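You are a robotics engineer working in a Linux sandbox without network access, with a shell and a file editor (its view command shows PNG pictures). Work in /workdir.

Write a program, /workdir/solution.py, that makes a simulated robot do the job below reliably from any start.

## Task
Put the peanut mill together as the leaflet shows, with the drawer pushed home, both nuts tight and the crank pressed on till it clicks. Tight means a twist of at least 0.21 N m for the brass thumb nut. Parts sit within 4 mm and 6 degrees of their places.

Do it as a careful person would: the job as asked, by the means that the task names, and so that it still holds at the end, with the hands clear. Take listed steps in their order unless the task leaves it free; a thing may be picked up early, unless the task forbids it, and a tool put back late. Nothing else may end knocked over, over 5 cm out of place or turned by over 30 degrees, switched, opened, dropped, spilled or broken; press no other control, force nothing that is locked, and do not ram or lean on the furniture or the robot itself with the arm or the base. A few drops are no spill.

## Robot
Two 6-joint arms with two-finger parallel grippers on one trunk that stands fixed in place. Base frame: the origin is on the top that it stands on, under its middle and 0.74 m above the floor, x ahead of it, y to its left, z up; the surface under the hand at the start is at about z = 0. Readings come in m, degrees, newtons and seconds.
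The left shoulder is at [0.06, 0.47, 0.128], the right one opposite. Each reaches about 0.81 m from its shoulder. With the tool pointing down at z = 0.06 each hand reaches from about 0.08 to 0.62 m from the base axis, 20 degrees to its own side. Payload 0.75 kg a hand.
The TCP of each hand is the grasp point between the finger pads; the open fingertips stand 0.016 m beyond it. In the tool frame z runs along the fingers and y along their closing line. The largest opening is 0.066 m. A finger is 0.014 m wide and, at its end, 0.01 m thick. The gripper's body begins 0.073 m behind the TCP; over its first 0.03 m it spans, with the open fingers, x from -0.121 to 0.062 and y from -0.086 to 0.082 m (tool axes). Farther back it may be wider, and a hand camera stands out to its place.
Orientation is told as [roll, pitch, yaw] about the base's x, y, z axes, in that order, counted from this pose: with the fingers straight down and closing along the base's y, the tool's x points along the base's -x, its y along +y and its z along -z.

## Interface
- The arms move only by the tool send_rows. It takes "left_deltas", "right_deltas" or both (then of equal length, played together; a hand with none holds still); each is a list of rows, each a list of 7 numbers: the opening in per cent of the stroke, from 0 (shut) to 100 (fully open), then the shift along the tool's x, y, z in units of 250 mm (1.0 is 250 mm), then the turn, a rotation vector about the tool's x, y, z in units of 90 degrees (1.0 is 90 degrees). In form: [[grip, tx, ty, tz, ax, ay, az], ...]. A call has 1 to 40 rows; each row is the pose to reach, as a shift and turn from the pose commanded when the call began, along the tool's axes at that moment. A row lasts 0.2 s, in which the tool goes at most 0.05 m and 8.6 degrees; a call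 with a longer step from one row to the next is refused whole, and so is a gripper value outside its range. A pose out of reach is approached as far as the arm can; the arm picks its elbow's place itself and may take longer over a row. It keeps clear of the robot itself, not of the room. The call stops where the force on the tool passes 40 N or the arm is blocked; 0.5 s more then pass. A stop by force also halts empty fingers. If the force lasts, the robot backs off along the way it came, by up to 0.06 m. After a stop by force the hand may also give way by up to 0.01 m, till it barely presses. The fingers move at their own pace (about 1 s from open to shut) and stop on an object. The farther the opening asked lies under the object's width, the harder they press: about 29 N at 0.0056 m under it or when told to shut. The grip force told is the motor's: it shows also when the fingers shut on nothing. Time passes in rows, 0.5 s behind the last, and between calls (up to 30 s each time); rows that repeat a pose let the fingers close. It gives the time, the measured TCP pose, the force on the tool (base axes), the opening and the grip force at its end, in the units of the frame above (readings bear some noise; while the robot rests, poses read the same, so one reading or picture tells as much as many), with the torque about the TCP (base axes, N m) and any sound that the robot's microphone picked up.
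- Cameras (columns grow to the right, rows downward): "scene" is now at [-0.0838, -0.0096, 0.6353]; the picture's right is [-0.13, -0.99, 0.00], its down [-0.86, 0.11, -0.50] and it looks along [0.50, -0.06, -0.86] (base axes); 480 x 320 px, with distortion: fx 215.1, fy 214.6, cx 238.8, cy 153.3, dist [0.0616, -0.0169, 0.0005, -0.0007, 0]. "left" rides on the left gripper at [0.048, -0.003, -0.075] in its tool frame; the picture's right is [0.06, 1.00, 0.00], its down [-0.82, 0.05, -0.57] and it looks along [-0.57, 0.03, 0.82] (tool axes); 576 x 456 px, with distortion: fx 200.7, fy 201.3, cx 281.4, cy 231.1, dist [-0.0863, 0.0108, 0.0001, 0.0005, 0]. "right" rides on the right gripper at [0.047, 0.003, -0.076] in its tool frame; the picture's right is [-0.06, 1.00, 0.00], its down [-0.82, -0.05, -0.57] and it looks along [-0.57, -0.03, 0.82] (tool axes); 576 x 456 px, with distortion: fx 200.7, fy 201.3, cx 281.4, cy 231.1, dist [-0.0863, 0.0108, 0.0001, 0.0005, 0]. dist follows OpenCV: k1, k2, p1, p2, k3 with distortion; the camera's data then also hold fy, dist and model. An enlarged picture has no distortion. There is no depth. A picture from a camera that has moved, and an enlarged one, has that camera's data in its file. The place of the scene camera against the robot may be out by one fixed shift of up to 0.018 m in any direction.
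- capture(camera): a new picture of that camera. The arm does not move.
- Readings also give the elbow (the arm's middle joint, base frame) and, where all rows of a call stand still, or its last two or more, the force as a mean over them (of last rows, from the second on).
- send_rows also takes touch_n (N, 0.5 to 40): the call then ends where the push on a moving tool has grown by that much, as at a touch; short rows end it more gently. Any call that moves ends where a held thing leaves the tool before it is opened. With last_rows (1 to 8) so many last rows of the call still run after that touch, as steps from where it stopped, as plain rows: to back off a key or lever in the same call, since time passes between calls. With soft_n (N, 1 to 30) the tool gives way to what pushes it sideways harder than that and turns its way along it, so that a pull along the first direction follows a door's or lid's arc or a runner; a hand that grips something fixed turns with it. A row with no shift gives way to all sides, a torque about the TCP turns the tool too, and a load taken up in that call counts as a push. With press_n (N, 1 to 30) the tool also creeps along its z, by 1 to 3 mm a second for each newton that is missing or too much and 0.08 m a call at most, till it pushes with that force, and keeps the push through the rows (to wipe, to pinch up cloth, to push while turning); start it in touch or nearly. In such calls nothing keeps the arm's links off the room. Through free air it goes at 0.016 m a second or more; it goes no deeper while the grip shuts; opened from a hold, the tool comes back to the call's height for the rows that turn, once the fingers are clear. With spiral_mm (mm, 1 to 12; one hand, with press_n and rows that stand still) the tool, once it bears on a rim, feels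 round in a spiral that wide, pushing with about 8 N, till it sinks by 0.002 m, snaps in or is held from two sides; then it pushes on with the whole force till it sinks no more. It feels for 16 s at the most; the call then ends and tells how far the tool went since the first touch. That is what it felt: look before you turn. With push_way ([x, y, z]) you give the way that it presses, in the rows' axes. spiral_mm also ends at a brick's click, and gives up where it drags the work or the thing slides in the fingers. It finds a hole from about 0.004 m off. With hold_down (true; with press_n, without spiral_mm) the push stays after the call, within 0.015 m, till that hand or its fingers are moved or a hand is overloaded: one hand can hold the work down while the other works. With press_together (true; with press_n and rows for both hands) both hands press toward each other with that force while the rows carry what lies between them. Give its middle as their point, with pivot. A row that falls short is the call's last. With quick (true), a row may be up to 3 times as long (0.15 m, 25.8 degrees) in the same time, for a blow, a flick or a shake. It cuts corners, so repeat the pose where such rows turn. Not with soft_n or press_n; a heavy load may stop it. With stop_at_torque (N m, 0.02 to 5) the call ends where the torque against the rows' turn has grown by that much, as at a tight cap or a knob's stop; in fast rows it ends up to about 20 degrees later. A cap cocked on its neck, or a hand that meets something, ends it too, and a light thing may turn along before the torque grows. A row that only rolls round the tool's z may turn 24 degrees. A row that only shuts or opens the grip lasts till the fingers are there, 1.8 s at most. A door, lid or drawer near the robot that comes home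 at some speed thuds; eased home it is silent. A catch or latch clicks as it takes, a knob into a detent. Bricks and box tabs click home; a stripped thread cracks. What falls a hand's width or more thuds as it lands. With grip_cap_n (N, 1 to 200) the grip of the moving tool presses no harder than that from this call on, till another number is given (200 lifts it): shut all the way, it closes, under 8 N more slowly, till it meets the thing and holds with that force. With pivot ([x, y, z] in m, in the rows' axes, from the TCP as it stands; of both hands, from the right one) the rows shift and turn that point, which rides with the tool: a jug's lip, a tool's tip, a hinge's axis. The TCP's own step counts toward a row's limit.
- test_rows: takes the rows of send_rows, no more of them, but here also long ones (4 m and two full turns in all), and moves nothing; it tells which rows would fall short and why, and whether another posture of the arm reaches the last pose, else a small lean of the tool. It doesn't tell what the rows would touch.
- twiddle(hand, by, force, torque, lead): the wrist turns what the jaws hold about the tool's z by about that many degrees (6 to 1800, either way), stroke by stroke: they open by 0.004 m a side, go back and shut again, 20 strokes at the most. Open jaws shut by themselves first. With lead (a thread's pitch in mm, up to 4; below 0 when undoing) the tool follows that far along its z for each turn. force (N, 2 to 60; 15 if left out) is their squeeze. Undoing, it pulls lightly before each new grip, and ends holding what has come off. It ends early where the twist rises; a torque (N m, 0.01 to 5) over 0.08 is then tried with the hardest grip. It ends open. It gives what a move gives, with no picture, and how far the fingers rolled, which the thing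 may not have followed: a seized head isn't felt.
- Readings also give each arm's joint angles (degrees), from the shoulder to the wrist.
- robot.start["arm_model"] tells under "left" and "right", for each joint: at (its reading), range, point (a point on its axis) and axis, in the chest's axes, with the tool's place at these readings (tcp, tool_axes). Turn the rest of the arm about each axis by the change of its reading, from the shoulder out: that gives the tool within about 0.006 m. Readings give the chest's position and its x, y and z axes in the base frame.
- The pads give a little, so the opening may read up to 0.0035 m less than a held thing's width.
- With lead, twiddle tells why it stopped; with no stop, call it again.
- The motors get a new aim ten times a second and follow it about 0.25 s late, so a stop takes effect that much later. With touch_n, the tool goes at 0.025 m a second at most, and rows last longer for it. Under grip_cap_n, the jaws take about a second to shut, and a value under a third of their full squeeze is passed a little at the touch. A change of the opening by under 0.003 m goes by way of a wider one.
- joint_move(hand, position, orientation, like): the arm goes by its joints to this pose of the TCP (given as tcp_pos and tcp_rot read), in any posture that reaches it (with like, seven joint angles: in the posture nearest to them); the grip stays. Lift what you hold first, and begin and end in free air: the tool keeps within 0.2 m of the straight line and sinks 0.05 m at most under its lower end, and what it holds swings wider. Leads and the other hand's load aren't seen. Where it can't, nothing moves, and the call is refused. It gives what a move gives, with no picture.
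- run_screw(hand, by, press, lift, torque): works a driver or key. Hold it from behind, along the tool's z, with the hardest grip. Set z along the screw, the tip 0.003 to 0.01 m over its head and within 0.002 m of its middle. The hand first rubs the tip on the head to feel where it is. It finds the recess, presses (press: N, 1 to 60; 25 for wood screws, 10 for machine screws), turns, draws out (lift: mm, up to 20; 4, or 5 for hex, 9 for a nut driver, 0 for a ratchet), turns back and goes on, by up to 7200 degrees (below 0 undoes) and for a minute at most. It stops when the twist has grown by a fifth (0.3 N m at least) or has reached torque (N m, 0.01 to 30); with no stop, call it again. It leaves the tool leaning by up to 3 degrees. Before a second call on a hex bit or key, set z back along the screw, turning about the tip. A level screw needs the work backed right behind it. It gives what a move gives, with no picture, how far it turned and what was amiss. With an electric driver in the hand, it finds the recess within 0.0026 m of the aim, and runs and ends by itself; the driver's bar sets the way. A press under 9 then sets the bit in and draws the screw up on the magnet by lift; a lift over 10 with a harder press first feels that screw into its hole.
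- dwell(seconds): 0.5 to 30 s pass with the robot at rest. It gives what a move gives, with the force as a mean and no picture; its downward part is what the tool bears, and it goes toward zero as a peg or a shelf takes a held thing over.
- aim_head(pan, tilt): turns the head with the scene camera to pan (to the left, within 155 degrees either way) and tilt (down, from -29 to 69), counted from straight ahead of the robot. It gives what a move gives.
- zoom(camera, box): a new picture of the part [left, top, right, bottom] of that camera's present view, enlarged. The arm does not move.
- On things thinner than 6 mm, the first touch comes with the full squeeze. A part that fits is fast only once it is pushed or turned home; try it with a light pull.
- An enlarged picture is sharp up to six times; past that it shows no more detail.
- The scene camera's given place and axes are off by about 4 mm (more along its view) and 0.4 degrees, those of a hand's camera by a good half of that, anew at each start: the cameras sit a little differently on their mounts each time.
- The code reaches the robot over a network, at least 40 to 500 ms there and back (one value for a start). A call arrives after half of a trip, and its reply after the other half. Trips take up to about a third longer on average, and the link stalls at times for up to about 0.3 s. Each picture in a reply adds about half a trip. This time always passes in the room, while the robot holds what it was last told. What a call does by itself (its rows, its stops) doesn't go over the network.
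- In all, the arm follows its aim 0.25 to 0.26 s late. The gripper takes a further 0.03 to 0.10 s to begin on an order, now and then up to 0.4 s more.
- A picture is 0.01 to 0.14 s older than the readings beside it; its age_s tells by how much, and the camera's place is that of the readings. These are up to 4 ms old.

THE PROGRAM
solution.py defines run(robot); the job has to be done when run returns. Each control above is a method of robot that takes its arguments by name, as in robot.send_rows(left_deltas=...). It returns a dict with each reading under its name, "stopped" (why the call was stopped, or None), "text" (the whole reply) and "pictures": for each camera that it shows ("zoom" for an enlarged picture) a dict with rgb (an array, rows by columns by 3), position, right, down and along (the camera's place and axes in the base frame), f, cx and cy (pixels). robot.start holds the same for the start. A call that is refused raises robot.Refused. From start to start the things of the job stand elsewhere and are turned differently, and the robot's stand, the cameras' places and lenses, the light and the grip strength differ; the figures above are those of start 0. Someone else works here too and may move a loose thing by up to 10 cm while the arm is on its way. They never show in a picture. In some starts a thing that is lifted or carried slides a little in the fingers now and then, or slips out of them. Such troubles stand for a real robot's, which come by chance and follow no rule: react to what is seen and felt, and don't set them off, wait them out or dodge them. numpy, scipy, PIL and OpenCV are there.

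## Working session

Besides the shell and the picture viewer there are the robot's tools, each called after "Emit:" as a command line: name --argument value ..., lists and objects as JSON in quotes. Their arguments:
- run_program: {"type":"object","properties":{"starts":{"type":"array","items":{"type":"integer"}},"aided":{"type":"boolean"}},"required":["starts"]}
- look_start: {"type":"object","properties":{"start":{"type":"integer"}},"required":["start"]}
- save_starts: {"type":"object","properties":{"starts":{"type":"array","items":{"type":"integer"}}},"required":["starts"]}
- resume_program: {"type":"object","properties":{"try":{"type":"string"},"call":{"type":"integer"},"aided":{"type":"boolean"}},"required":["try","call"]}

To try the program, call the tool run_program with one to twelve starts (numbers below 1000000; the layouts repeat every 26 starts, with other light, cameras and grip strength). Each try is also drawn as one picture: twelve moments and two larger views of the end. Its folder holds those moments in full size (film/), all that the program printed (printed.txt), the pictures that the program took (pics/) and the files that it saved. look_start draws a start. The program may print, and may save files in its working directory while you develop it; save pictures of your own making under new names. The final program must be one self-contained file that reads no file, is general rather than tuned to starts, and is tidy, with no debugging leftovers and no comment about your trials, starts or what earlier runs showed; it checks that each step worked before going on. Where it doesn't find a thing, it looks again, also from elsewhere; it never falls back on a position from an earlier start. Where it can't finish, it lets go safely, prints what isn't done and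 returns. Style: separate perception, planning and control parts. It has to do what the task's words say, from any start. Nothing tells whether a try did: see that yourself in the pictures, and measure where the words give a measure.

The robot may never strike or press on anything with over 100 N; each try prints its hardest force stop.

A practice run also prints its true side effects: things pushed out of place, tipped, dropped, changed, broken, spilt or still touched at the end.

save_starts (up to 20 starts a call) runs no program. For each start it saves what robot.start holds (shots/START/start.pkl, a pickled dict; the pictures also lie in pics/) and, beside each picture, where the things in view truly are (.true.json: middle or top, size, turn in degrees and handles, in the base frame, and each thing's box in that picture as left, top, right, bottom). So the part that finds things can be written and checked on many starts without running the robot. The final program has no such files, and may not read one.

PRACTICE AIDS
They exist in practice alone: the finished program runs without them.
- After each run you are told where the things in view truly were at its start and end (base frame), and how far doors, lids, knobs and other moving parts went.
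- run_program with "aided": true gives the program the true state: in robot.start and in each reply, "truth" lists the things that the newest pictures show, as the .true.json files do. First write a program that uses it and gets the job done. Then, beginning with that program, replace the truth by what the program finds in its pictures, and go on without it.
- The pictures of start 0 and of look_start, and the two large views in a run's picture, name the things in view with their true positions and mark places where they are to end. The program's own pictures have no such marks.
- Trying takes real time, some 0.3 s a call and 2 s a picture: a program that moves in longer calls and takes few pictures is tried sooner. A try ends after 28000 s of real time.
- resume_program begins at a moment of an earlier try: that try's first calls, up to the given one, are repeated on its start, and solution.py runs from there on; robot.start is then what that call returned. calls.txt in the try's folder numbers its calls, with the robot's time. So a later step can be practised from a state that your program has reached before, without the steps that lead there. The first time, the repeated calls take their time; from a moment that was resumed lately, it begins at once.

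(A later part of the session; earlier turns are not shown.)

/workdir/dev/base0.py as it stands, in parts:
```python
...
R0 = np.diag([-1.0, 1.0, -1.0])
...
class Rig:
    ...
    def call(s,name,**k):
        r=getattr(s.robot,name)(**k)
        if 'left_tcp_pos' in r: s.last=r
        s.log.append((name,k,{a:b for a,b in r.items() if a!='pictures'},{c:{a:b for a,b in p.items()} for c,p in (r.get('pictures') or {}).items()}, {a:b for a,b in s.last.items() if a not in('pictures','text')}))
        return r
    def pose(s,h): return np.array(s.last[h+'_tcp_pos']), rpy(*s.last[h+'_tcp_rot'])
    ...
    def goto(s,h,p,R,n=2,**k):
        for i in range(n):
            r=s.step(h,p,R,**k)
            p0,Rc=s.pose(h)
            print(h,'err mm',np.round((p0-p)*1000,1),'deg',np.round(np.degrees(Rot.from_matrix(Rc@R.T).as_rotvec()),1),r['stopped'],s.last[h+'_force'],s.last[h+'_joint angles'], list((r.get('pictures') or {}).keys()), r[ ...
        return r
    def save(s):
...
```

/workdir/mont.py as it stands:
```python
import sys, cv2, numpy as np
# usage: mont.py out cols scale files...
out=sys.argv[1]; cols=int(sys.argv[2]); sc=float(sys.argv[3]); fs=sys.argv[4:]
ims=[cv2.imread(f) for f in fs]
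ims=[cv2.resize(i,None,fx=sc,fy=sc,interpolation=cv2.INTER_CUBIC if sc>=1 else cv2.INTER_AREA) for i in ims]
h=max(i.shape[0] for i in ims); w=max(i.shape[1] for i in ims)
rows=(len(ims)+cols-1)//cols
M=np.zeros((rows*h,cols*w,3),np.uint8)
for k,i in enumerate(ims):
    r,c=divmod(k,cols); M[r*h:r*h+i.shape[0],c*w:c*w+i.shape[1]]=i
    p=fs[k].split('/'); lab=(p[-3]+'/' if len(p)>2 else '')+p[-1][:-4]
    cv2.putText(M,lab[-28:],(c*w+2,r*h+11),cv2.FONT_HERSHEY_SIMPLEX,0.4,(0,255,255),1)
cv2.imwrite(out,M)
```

```bash
cd /workdir; D=$(ls -d runs/* | tail -1); cat $D/printed.txt; ls $D $D/pics
```

```text
right err mm [ 1.2 -2.6 -1.3] deg [-0.6  0.1  0.1] None [-3.0, -5.1, -2.6] [62.6, 11.6, 0.0, 71.0, -0.2, 97.9, 62.4] [] 1.8
right err mm [ 1.7 -0.8 -0.1] deg [ 0.  -0.1  0.1] None [-2.4, -4.5, -2.9] [62.6, 11.6, 0.0, 70.8, -0.1, 97.6, 62.5] [] 3.1
right err mm [0.  1.6 0.7] deg [ 0.3 -0.2 -0.5] None [0.0, -1.7, -0.6] [63.0, 11.6, 0.0, 70.6, -0.1, 97.4, 63.4] [] 4.3
clock: 4.3
left_tcp_pos: [0.3963, 0.4696, 0.2722]
left_tcp_rot: [0.1, 1.1, 0.1]
left_force: [-0.2, 0.3, -0.5]
left_wrist_torque: [0.03, -0.05, 0.0]
left_finger_gap: 0.0662
left_grip_force: 0.1
left_joint angles: [0.1, -3.1, 0.0, 85.3, -0.1, 99.0, 0.1]
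left_elbow: [0.1042, 0.4704, 0.4291]
right_tcp_pos: [0.25, -0.0984, 0.2507]
right_tcp_rot: [0.3, -0.2, -0.5]
right_force: [0.0, -1.7, -0.6]
right_wrist_torque: [-0.02, -0.01, 0.06]
right_finger_gap: 0.066
right_grip_force: 0.1
right_joint angles: [63.0, 11.6, 0.0, 70.6, -0.1, 97.4, 63.4]
right_elbow: [0.114, -0.3646, 0.4073]
right joints allow a turn about the tool's z of: [110.0, -230.0]
chest position: [0.0, -0.0, 0.128]
chest axes: [[1.0, 0.0, 0.0], [0.0, 1.0, 0.0], [0.0, 0.0, 1.0]]
head pan, tilt: [-7.2, 59.7]
taken dict_keys(['stopped', 'text', 'taken', 'truth', 'pictures']) dict_keys(['position', 'right', 'down', 'along', 'f', 'cx', 'cy', 'fy', 'dist', 'model', 'age_s', 'rgb'])
right err mm [  0.4 -45.    9.1] deg [0.  0.  0.1] None [-0.2, -2.7, 0.4] [69.9, 47.7, 0.0, 13.8, 0.0, 118.5, 69.9] [] 6.8
right err mm [  0.5 -45.    9.1] deg [ 0.  -0.1  0. ] None [-1.5, -2.7, 0.4] [70.0, 47.8, 0.0, 13.7, 0.0, 118.5, 69.9] [] 8.0
right err mm [  0.5 -44.    9. ] deg [ 0.2 -0.2  0. ] None [-0.6, -1.3, 1.0] [70.0, 47.8, 0.0, 13.8, 0.0, 118.2, 69.9] [] 9.1
1.27 times; it has an f, cx and cy of its own {'position': array([0.1931, 0.0277, 0.3044]), 'right': array([0.0597, 0.9982, 0.0036]), 'down': array([ 0.8148, -0.0509,  0.5775]), 'along': array([ 0.5767, -0.0315, -0.8163]), 'f': 253.9, 'cx': 275.0, 'cy': 354.0, 'age_s': 0.03} (454, 576, 3)
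right err mm [ 19.4 -24.6  28.6] deg [ 0.5 -0.3  0.4] None [0.2, -1.7, 1.0] [72.8, 49.4, 0.0, 14.8, -0.1, 115.2, 72.4] [] 12.1
right err mm [ 10.8 -15.    9.5] deg [-0.4 -0.1 -0. ] None [-0.4, -2.6, -0.3] [74.0, 52.0, 0.0, 13.7, -0.1, 114.7, 73.9] [] 13.4
right err mm [  8.9 -13.    6.7] deg [-0.3 -0.1 -0.2] None [0.1, -2.5, 0.6] [74.3, 52.8, 0.0, 12.6, -0.1, 114.9, 74.4] [] 14.4
right err mm [-31.3 -11.9   4.5] deg [ -0.3  -0.1 -39.8] None [-0.1, -1.7, 1.1] [74.3, 53.1, 0.0, 12.5, -0.1, 114.7, 69.0] [] 16.3
right err mm [-29.2 -11.5   3.3] deg [ -0.2  -0.  -33.8] None [-0.6, -2.5, 0.6] [74.0, 53.3, 0.0, 12.3, 0.1, 114.6, 62.8] [] 17.6
right err mm [-28.2 -11.6   3.1] deg [ -0.2  -0.1 -31.2] None [-1.5, -2.2, 1.2] [74.0, 53.4, 0.0, 12.3, -0.1, 114.6, 60.1] [] 18.7
right err mm [-25.5 -11.4   3. ] deg [  0.1  -0.1 -67.3] None [-1.2, -0.1, 1.4] [73.7, 53.4, 0.0, 12.3, -0.1, 114.3, 50.9] [] 20.6
right err mm [-22.2 -10.2   0.1] deg [  0.3  -0.1 -56.1] None [-0.3, 0.4, -0.3] [73.4, 53.2, 0.0, 13.2, -0.1, 113.3, 39.4] [] 22.1
right err mm [-17.3 -10.6 -12.5] deg [ -0.8  -0.1 -47.7] None [0.5, 1.4, -1.1] [72.9, 52.4, 0.0, 17.6, 0.0, 110.9, 30.6] [] 23.4
0.001 [0.2224, 0.057, 0.1675] [-0.3, 0.6, 42.3] [2.9, 10.3, 1.3]
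0.001 [0.2223, 0.0564, 0.1671] [-0.4, 0.7, 42.3] [1.0, 4.7, -0.8]
0.001 [0.2223, 0.0562, 0.1681] [-0.4, 0.7, 42.3] [2.7, 10.4, 1.9]
0.001 [0.2222, 0.0557, 0.168] [-0.4, 0.6, 42.3] [2.9, 11.4, 2.2]
0.001 [0.2218, 0.0543, 0.1673] [-0.4, 0.6, 42.3] [3.0, 11.3, 2.1]
-0.001 [0.2215, 0.0537, 0.167] [-0.5, 0.8, 42.3] [-0.2, -2.0, -2.8]
-0.001 [0.2217, 0.054, 0.1751] [0.0, 0.0, 42.3] [-2.9, -7.9, -2.6]
-0.001 [0.222, 0.0555, 0.1785] [0.2, -0.3, 42.3] [0.1, 1.6, 1.0]
-0.001 [0.2221, 0.0555, 0.1785] [0.2, -0.3, 42.3] [-0.4, -1.0, 0.0]
-0.001 [0.2222, 0.0557, 0.179] [0.1, -0.3, 42.3] [-2.1, -8.6, -2.1]
-0.001 [0.223, 0.0572, 0.1787] [0.1, -0.3, 42.3] [-1.6, -5.8, -2.0]
0.001 [0.2232, 0.0575, 0.1784] [0.1, -0.3, 42.3] [-1.0, -5.0, -0.7]
0.001 [0.2233, 0.0587, 0.1707] [-0.1, 0.2, 42.3] [1.5, 5.3, 1.7]
0.001 [0.2233, 0.0585, 0.1707] [-0.2, 0.2, 42.3] [-0.3, -0.9, -1.0]
0.001 [0.2233, 0.0585, 0.1709] [-0.2, 0.2, 42.3] [-0.4, -0.2, -0.6]
0.001 [0.2233, 0.0585, 0.171] [-0.2, 0.2, 42.3] [0.0, 2.6, 0.7]
-0.001 [0.2232, 0.0585, 0.1711] [-0.2, 0.2, 42.3] [-0.2, -0.4, -1.3]
-0.001 [0.223, 0.0583, 0.1655] [-0.4, 0.6, 42.3] [3.1, 9.4, 1.5]
-0.001 [0.2234, 0.0582, 0.165] [-0.4, 0.6, 42.3] [2.5, 9.1, 1.0]
-0.001 [0.2231, 0.0577, 0.1652] [-0.5, 0.8, 42.3] [-0.2, 1.6, -2.1]
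-0.001 [0.2231, 0.058, 0.1661] [-0.4, 0.6, 42.3] [2.2, 10.9, 0.6]
-0.001 [0.2234, 0.0568, 0.1659] [-0.4, 0.7, 42.3] [2.1, 9.7, 1.6]
0.001 [0.2238, 0.0572, 0.1649] [-0.4, 0.6, 42.4] [3.3, 10.6, 1.3]
0.001 [0.2236, 0.0562, 0.1643] [-0.4, 0.6, 42.4] [3.6, 11.8, 3.0]
0.001 [0.2234, 0.0561, 0.1632] [-0.4, 0.6, 42.4] [3.4, 11.0, 2.4]
0.001 [0.2237, 0.0561, 0.162] [-0.4, 0.6, 42.4] [3.2, 12.1, 1.8]
0.001 [0.224, 0.0562, 0.1609] [-0.4, 0.6, 42.4] [2.7, 11.5, 2.3]
-0.001 [0.2238, 0.0553, 0.1614] [-0.5, 0.7, 42.4] [-0.4, -0.2, -2.6]
-0.001 [0.2237, 0.0552, 0.1636] [-0.4, 0.6, 42.4] [1.6, 4.8, 0.6]
-0.001 [0.2234, 0.0545, 0.1665] [-0.4, 0.6, 42.4] [-2.1, -3.7, -2.5]
-0.001 [0.2237, 0.0547, 0.1737] [0.0, 0.0, 42.3] [-2.6, -6.5, -2.4]
-0.001 [0.2237, 0.0547, 0.1778] [0.1, -0.3, 42.3] [-2.2, -8.5, -3.0]
-0.001 [0.2239, 0.0551, 0.1776] [0.2, -0.4, 42.3] [0.6, 4.3, 1.8]
runs/003_start0:
calls.txt
film
film.png
log.pkl
pics
printed.txt
solution.py

runs/003_start0/pics:
000_left.json
000_left.png
000_right.json
000_right.png
000_scene.json
000_scene.png
004_right.json
004_right.png
009_right.json
009_right.png
010_scene.json
010_scene.png
011_zoom.json
011_zoom.png
015_right.json
015_right.png
020_right.json
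020_right.png
025_right.json
025_right.png
026_scene.json
026_scene.png
```

```bash
cd /workdir; P=runs/003_start0/pics; python3 mont.py /tmp/a.png 3 1.1 $P/004_right.png $P/009_right.png $P/015_right.png $P/025_right.png $P/010_scene.png $P/026_scene.png
```

```text
(no output)
```

View /tmp/a.png

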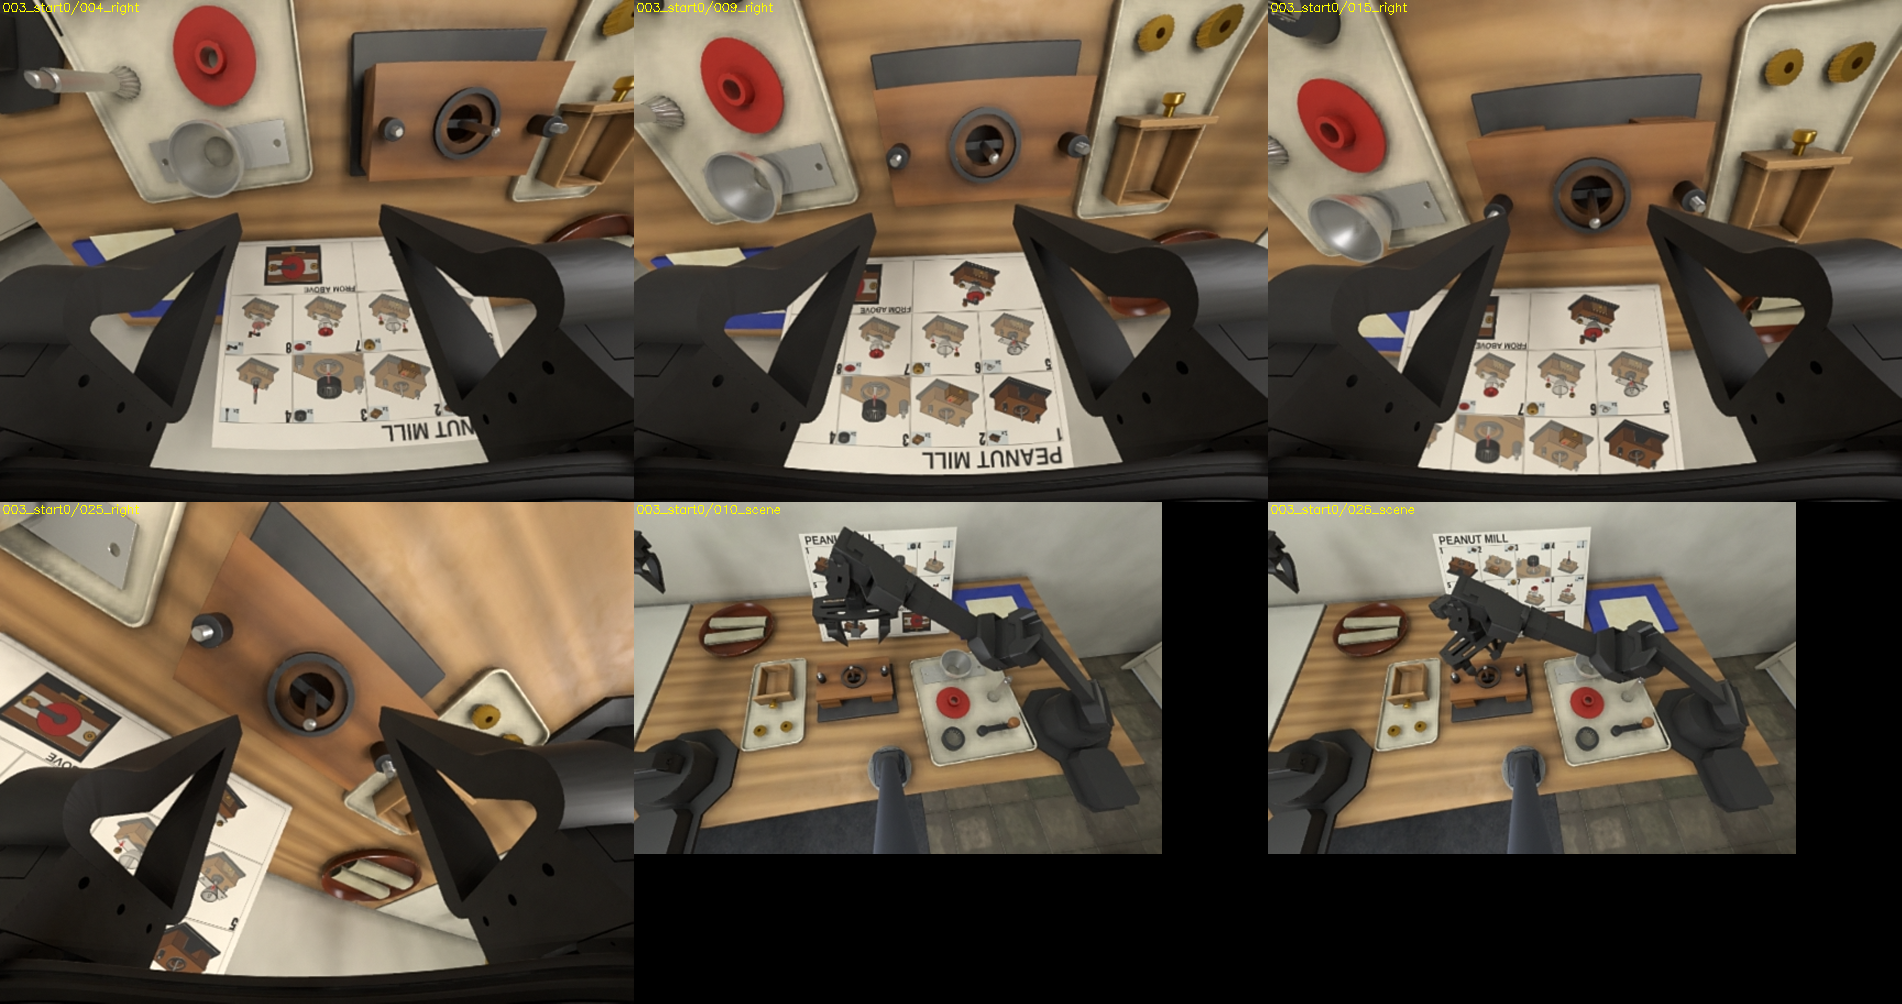

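```bash
cd /workdir; cat dev/base0.py > solution.py; cat >> solution.py <<'EOF'
def tool(az, tilt, roll=0):
    # az: direction (deg) in which tool -x points; tilt: lean of the fingers toward az
    return Rot.from_euler('z',az,degrees=True).as_matrix()@Rot.from_euler('y',-tilt,degrees=True).as_matrix()@R0@Rot.from_euler('z',roll,degrees=True).as_matrix()
def proj(p,X):
    d=np.array(X)-p['position']; z=d@p['along']
    x,y=d@p['right']/z,d@p['down']/z; r2=x*x+y*y; k=p['dist']; s=1+k[0]*r2+k[1]*r2*r2
    return np.array([p['cx']+p['f']*x*s,p['cy']+p['fy']*y*s]), z
def shots(g,h,targets):
    p=g.call('capture',camera=h)['pictures'][h]
    for X,rad in targets:
        uv,z=proj(p,X); w=max(48,rad/z*200)
        box=[uv[0]-w,uv[1]-w*0.79,uv[0]+w,uv[1]+w*0.79]
        box=[int(np.clip(b,0,m)) for b,m in zip(box,(576,456,576,456))]
        try: g.call('zoom',camera=h,box=box)
        except Exception as e: print(e)
def run(robot):
    g=Rig(robot)
    try:
        h='left'
        M=[0.24,0.069,0.07]
        for p,R in [([0.24,0.25,0.2],tool(-60,0)),([0.2,0.25,0.12],tool(-80,20)),([0.22,0.09,0.2],tool(0,0)),([0.24,0.09,0.2],tool(-90,0)),([0.24,0.09,0.2],tool(-45,20)),([0.13,0.12,0.16],tool(-40,0)),([0.12,0.14,0.08],tool(-40,15))]:
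            g.goto(h,p,R,1); shots(g,h,[(M,0.15),(M,0.06)])
        g.goto(h,[0.12,0.14,0.2],tool(-40,15),1)
        g.goto(h,[0.24,0.069,0.2],tool(-45,0),2)
        for ax in range(3):
            for d in [1]*6+[-1]*10+[1]*4:
                p0,Rc=g.pose(h); v=np.zeros(3); v[ax]=d*0.001; v=Rc.T@v*4
                r=g.call('send_rows',left_deltas=[[100,*v,0,0,0]]); print(ax,d,r['left_tcp_pos'],r['left_tcp_rot'],r['left_force'])
        D=[0.256,0.291,0.027];N=[0.14,0.29,0.013]
        for p,R in [([0.24,0.29,0.14],tool(0,0)),([0.16,0.29,0.1],tool(0,0)),([0.2,0.29,0.1],tool(-90,0)),([0.2,0.34,0.09],tool(-90,0))]:
            g.goto(h,p,R,1); shots(g,h,[(D,0.1),(N,0.06)])
        g.goto(h,[0.35,0.4,0.25],tool(0,0),1)
        h='right'
        T=[([0.053,-0.169,0.015],0.05),([0.157,-0.315,0.063],0.09),([0.253,-0.221,0.032],0.12),([0.152,-0.195,0.017],0.07),([0.065,-0.286,0.031],0.08)]
        for p,R,ids in [([0.15,-0.2,0.2],tool(90,0),[0,2,3]),([0.12,-0.22,0.18],tool(120,0),[0,3,4]),([0.07,-0.25,0.14],tool(90,0),[0,3,4]),([0.25,-0.25,0.14],tool(90,0),[2,3]),([0.2,-0.2,0.16],tool(200,0),[0,1,3,4]),([0.25,-0.2,0.14],tool(220,10),[1,3,4])]:
            g.goto(h,p,R,1); shots(g,h,[T[i] for i in ids])
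        g.call('zoom',camera='scene',box=[220,60,360,180])
    finally:
        g.save()
EOF
```

```text
(no output)
```

Emit:
run_program --starts '[0]'

```text
start 0: the program ran to its end; ended at 157 s after 139 calls; force stops 0; side effects: none; picture: runs/004_start0/film.png
truly, at the start (base frame, m): peanut mill body middle [0.223, 0.069, 0.063], turned -90.0 degrees; mill drawer middle [0.256, 0.291, 0.027], turned -88.0 degrees; grinding ring middle [0.053, -0.169, 0.015], turned -88.0 degrees; grinding spindle middle [0.157, -0.315, 0.063], turned -88.0 degrees; mill hopper middle [0.253, -0.221, 0.032], turned -88.0 degrees; hopper cover middle [0.152, -0.195, 0.017], turned -88.0 degrees; brass thumb nut middle [0.138, 0.319, 0.013], turned -88.0 degrees; brass thumb nut middle [0.14, 0.255, 0.013], turned -88.0 degrees; mill crank middle [0.065, -0.286, 0.031], turned -88.0 degrees; finished pastry roll middle [0.465, 0.44, 0.014], turned -87.0 degrees; small brown tray middle [0.495, 0.44, 0.011], turned -90.0 degrees; finished pastry roll middle [0.523, 0.44, 0.014], turned -94.0 degrees; peanut mill leaflet middle [0.507, -0.04, 0.133], turned -92.0 degrees; mill parts tray middle [0.153, -0.235, 0.017], turned -88.0 degrees; drawer tray middle [0.224, 0.289, 0.007], turned -88.0 degrees; large pastry sheet middle [0.444, -0.42, 0.016]
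truly, at the end (base frame, m): peanut mill body middle [0.223, 0.069, 0.063], turned -90.0 degrees; mill drawer middle [0.256, 0.291, 0.027], turned -88.0 degrees; grinding ring middle [0.053, -0.169, 0.015], turned -88.0 degrees; grinding spindle middle [0.157, -0.315, 0.063], turned -88.0 degrees; mill hopper middle [0.253, -0.221, 0.032], turned -88.0 degrees; hopper cover middle [0.152, -0.195, 0.017], turned -88.0 degrees; brass thumb nut middle [0.138, 0.319, 0.013], turned -88.0 degrees; brass thumb nut middle [0.14, 0.255, 0.013], turned -88.0 degrees; mill crank middle [0.065, -0.286, 0.031], turned -88.0 degrees; mill parts tray middle [0.153, -0.235, 0.017], turned -88.0 degrees; finished pastry roll middle [0.465, 0.44, 0.014], turned -87.0 degrees; small brown tray middle [0.495, 0.44, 0.011], turned -90.0 degrees; finished pastry roll middle [0.523, 0.44, 0.014], turned -94.0 degrees; drawer tray middle [0.224, 0.289, 0.007], turned -88.0 degrees; peanut mill leaflet middle [0.507, -0.04, 0.133], turned -92.0 degrees; large pastry sheet middle [0.444, -0.42, 0.016]
2408, 0.0671, 0.2017] [-0.1, 0.5, -45.2] [-1.2, 3.5, -3.0]
2 1 [0.2409, 0.0671, 0.2019] [-0.1, 0.5, -45.2] [-0.6, 1.0, -2.2]
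2 1 [0.2408, 0.0672, 0.2035] [-0.1, 0.5, -45.2] [-1.1, 4.0, -2.4]
2 -1 [0.2409, 0.0671, 0.2037] [-0.1, 0.5, -45.2] [-0.8, 1.3, -2.1]
2 -1 [0.241, 0.0668, 0.2038] [-0.1, 0.4, -45.2] [-0.3, 1.0, -1.0]
2 -1 [0.2411, 0.0661, 0.2039] [-0.2, 0.2, -45.2] [1.0, -1.2, -0.5]
2 -1 [0.2417, 0.0653, 0.2034] [-0.3, -0.1, -45.2] [1.3, -5.0, 3.0]
2 -1 [0.2417, 0.0653, 0.2032] [-0.3, -0.1, -45.2] [2.4, -3.5, 2.5]
2 -1 [0.2419, 0.065, 0.2024] [-0.3, -0.2, -45.2] [1.5, -4.2, 2.4]
2 -1 [0.2418, 0.0651, 0.2002] [-0.3, -0.1, -45.2] [2.2, -4.3, 3.1]
2 -1 [0.242, 0.0649, 0.1999] [-0.3, -0.1, -45.2] [1.7, -4.2, 1.8]
2 -1 [0.2416, 0.0654, 0.1992] [-0.3, -0.1, -45.2] [1.4, -3.9, 1.8]
2 -1 [0.2416, 0.0657, 0.1972] [-0.3, 0.0, -45.2] [1.7, -4.0, 2.7]
2 1 [0.2415, 0.0658, 0.1968] [-0.3, 0.0, -45.2] [1.2, -3.5, 1.3]
2 1 [0.2412, 0.0661, 0.1967] [-0.2, 0.1, -45.2] [0.0, 0.0, -1.0]
2 1 [0.2409, 0.0669, 0.1969] [-0.2, 0.3, -45.2] [-1.2, 2.5, -2.0]
2 1 [0.2407, 0.0674, 0.197] [-0.1, 0.5, -45.2] [-1.2, 2.5, -2.5]
left err mm [ 2.3 -2.8  3.1] deg [-0.9  0.1 -0.5] None [2.5, -3.4, 0.6] [44.5, -16.9, 0.0, 124.2, 0.8, 72.1, 43.7] [] 105.4
left err mm [ 1.6  0.3 -0.3] deg [-0.3 -0.6  0.5] None [2.5, -2.5, -0.3] [60.9, -24.0, 0.0, 139.0, -0.3, 64.5, 61.5] [] 108.9
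left err mm [-5.3  2.5 -2.5] deg [0.3 0.4 0. ] None [-3.4, 1.7, -1.5] [52.8, -19.5, 0.0, 135.9, 0.1, 64.1, -37.3] [] 115.0
left err mm [ 3.2 -6.4  1.5] deg [-0.2  0.  -0.1] None [2.2, -3.5, 1.1] [43.4, -24.7, 0.0, 141.3, 0.1, 63.3, -46.8] [] 118.2
left err mm [-2.7  3.6 -3.1] deg [-0.3  0.4 -0.4] None [-4.9, 1.6, -2.7] [12.8, -11.9, 0.0, 99.4, 0.4, 92.8, 12.4] [] 124.1
right err mm [ 2.6  0.6 -1.6] deg [-0.4 -0.7 -0.7] None [1.7, 3.4, 1.0] [71.6, -13.3, 0.0, 110.1, -0.8, 83.5, -17.6] [] 128.3
right err mm [ 1.4 -0.1  0.7] deg [ 0.  -0.2  0. ] None [1.2, 3.3, 1.1] [76.4, -18.4, 0.0, 118.2, -0.3, 80.2, -43.6] [] 132.9
right err mm [-1.2 -0.1  0.6] deg [ 0.3 -0.2  1. ] None [0.8, 4.1, 0.9] [87.8, -24.2, 0.0, 130.8, -0.2, 73.1, -3.2] [] 137.5
right err mm [-5.1 -4.4 -2.8] deg [ 0.1  0.8 -0.2] None [-3.3, -2.0, -1.2] [48.9, -10.9, 0.0, 119.8, 0.7, 71.6, -41.2] [] 142.3
right err mm [ 3.  -0.8 -0.8] deg [ 0.  -0.1 -0.8] None [0.4, -4.2, -1.9] [62.0, -8.6, 0.0, 113.0, -0.1, 75.5, -137.2] [] 148.9
right err mm [-3.1  3.   1.8] deg [ 0.1 -0.   0.7] None [-3.7, -2.8, -1.2] [54.2, 3.2, 0.0, 103.3, 2.4, 83.0, -167.1] [] 153.8
```

```bash
cd /workdir; D=$(ls -d runs/* | tail -1); head -48 $D/printed.txt; ls $D/pics | grep png | tr '\n' ' '
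```

```text
left err mm [1.5 2.8 1.6] deg [ 0.4 -0.6  0.6] None [0.4, -0.1, 1.5] [50.6, -14.1, 0.0, 110.3, -0.7, 83.8, -8.8] [] 3.2
left err mm [-0.4 -1.3 -3. ] deg [ 0.6 -0.1 -0.5] None [1.9, -4.1, 0.4] [50.6, -25.1, 0.0, 138.6, 12.2, 50.1, -36.5] [] 6.9
left err mm [ 0.9  5.5 -1.1] deg [ 0.3 -0.  -0.2] None [-3.4, 6.4, -2.7] [66.8, 9.6, 0.0, 83.3, -0.1, 87.4, 66.5] [] 12.6
left err mm [-4.9 -3.   1. ] deg [-0.   0.2 -0. ] None [-3.3, 4.0, -0.9] [65.3, 12.2, 0.0, 79.3, 0.2, 88.7, -24.7] [] 18.4
left err mm [ 5.6 -1.3 -3.8] deg [0.1 0.1 0. ] None [3.4, -5.1, 1.3] [67.6, 0.8, 0.0, 97.4, -8.3, 63.6, 25.0] [] 23.1
left err mm [ 1.5 -2.1  4.2] deg [-0.7 -0.6  0.2] None [0.7, -3.2, 1.4] [78.8, 0.7, 0.0, 101.4, -0.5, 77.1, 39.0] [] 27.0
left err mm [-0.3  1.9 -3.1] deg [ 0.7  0.5 -0. ] None [0.6, -4.3, -0.2] [85.8, -2.9, 0.0, 125.2, -13.7, 48.6, 53.9] [] 30.4
left err mm [-2.4  3.5 -5.1] deg [ 0.4 -0.2  0.4] None [-0.1, 0.4, -3.7] [86.7, -11.4, 0.0, 110.2, -11.8, 71.6, 49.8] [] 34.1
left err mm [-3.5 -1.2  5.9] deg [-0.5  0.1 -0.2] None [-3.0, 6.4, -3.8] [66.2, 15.6, 0.0, 73.5, 0.3, 90.5, 21.0] [] 36.2
left err mm [-0.8 -2.7  3.3] deg [-0.6  0.1 -0.2] None [-1.8, 2.4, 0.8] [65.9, 16.0, 0.0, 73.5, 0.3, 90.1, 20.7] [] 37.5
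0 1 [0.2402, 0.0667, 0.2026] [-0.4, -0.3, -45.2] [-2.1, 3.9, -0.5]
0 1 [0.2408, 0.0669, 0.2011] [-0.3, -0.1, -45.2] [-3.3, 5.5, -2.4]
0 1 [0.2416, 0.0672, 0.2012] [-0.3, -0.1, -45.2] [-2.5, 4.4, -1.5]
0 1 [0.242, 0.0675, 0.2014] [-0.3, 0.0, -45.2] [-2.9, 6.6, -2.7]
0 1 [0.2432, 0.0667, 0.2015] [-0.3, 0.0, -45.2] [-3.2, 6.1, -2.9]
0 1 [0.2434, 0.0666, 0.2016] [-0.3, 0.0, -45.2] [-3.1, 5.5, -3.2]
0 -1 [0.2435, 0.0665, 0.2017] [-0.3, 0.0, -45.2] [-2.6, 5.7, -1.3]
0 -1 [0.2435, 0.0665, 0.2018] [-0.3, 0.0, -45.2] [-1.3, 3.2, -1.5]
0 -1 [0.2436, 0.0665, 0.2019] [-0.3, 0.0, -45.2] [-1.1, 0.7, -0.8]
0 -1 [0.2439, 0.0659, 0.2017] [-0.4, -0.1, -45.2] [1.0, -1.9, 1.3]
0 -1 [0.2439, 0.0659, 0.2016] [-0.4, -0.1, -45.2] [2.0, -1.4, 1.5]
0 -1 [0.2439, 0.0657, 0.2015] [-0.4, -0.2, -45.2] [1.9, -3.6, 2.2]
0 -1 [0.2433, 0.0658, 0.201] [-0.4, -0.1, -45.1] [2.6, -3.8, 1.7]
0 -1 [0.242, 0.066, 0.1999] [-0.3, 0.0, -45.1] [3.3, -4.8, 2.6]
0 -1 [0.2417, 0.066, 0.1998] [-0.3, 0.1, -45.1] [2.5, -4.3, 2.4]
0 -1 [0.2405, 0.0661, 0.1988] [-0.3, 0.2, -45.1] [3.7, -5.7, 1.3]
0 1 [0.2404, 0.0661, 0.1988] [-0.3, 0.2, -45.1] [2.0, -4.4, 0.7]
0 1 [0.2403, 0.0662, 0.1988] [-0.3, 0.2, -45.1] [1.6, -2.3, 1.4]
0 1 [0.2403, 0.0662, 0.1988] [-0.3, 0.2, -45.1] [0.2, -1.3, -0.1]
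0 1 [0.2403, 0.0662, 0.1988] [-0.3, 0.2, -45.1] [0.8, -2.2, -0.3]
1 1 [0.2403, 0.0662, 0.1989] [-0.3, 0.2, -45.1] [1.2, -3.8, 1.1]
1 1 [0.2403, 0.0663, 0.1988] [-0.3, 0.2, -45.1] [1.9, -3.4, 1.2]
1 1 [0.2407, 0.0665, 0.1988] [-0.3, 0.2, -45.2] [2.1, -5.9, 2.2]
1 1 [0.2402, 0.0675, 0.1968] [-0.2, 0.5, -45.2] [2.7, -8.1, 1.1]
1 1 [0.2401, 0.0684, 0.1962] [-0.2, 0.5, -45.3] [3.2, -7.8, 1.9]
1 1 [0.2395, 0.0701, 0.1967] [-0.2, 0.5, -45.3] [3.7, -7.3, 2.4]
1 -1 [0.2395, 0.0702, 0.1967] [-0.2, 0.5, -45.3] [0.6, -3.7, 0.4]
1 -1 [0.2396, 0.0703, 0.1968] [-0.2, 0.5, -45.3] [-0.4, 0.4, -1.7]
1 -1 [0.2396, 0.0704, 0.1969] [-0.1, 0.5, -45.3] [-0.4, 1.6, -3.2]
1 -1 [0.2397, 0.0701, 0.1974] [-0.2, 0.4, -45.3] [-1.7, 3.9, -2.0]
1 -1 [0.2403, 0.0694, 0.1996] [-0.3, 0.2, -45.3] [-1.9, 5.5, -2.9]
1 -1 [0.2402, 0.0686, 0.2008] [-0.3, 0.1, -45.3] [-2.5, 5.8, -1.9]
1 -1 [0.2403, 0.0684, 0.2011] [-0.3, 0.0, -45.3] [-2.7, 6.8, -3.6]
1 -1 [0.2408, 0.0673, 0.2014] [-0.3, 0.0, -45.3] [-3.2, 5.9, -2.8]
1 -1 [0.2412, 0.0665, 0.2006] [-0.3, 0.1, -45.3] [-2.8, 6.6, -2.6]
1 -1 [0.2415, 0.0658, 0.2015] [-0.3, 0.0, -45.2] [-2.7, 6.4, -3.1]
1 1 [0.2415, 0.0656, 0.2017] [-0.3, 0.0, -45.2] [-1.0, 3.0, -1.1]
1 1 [0.2416, 0.0654, 0.2017] [-0.3, 0.0, -45.2] [-0.5, 1.6, -0.7]
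000_left.png 000_right.png 000_scene.png 002_left.png 003_zoom.png 004_zoom.png 007_left.png 008_zoom.png 009_zoom.png 012_left.png 013_zoom.png 014_zoom.png 017_left.png 018_zoom.png 019_zoom.png 021_left.png 022_zoom.png 024_zoom.png 026_left.png 027_zoom.png 028_zoom.png 031_left.png 032_zoom.png 033_zoom.png 111_left.png 112_zoom.png 113_zoom.png 116_left.png 117_zoom.png 118_zoom.png 121_left.png 122_zoom.png 123_zoom.png 125_left.png 126_zoom.png 127_zoom.png 131_right.png 132_zoom.png 133_zoom.png 134_zoom.png 137_right.png 138_zoom.png 139_zoom.png 140_zoom.png 142_right.png 143_zoom.png 144_zoom.png 145_zoom.png 148_right.png 149_zoom.png 150_zoom.png 152_right.png 153_zoom.png 154_zoom.png 156_zoom.png 157_zoom.png 159_right.png 160_zoom.png 161_zoom.png 162_zoom.png 163_zoom.png 
```

```bash
cd /workdir; P=runs/004_start0/pics; python3 mont.py /tmp/a.png 3 1.1 $P/{003,008,009,032,033,028}_zoom.png;  python3 mont.py /tmp/b.png 3 1.1 $P/{112,122,126,117,123,127}_zoom.png; python3 mont.py /tmp/c.png 4 0.85 $P/{132,138,143,145,149,150,154,157,160,161,162,163}_zoom.png
```

```text
(no output)
```

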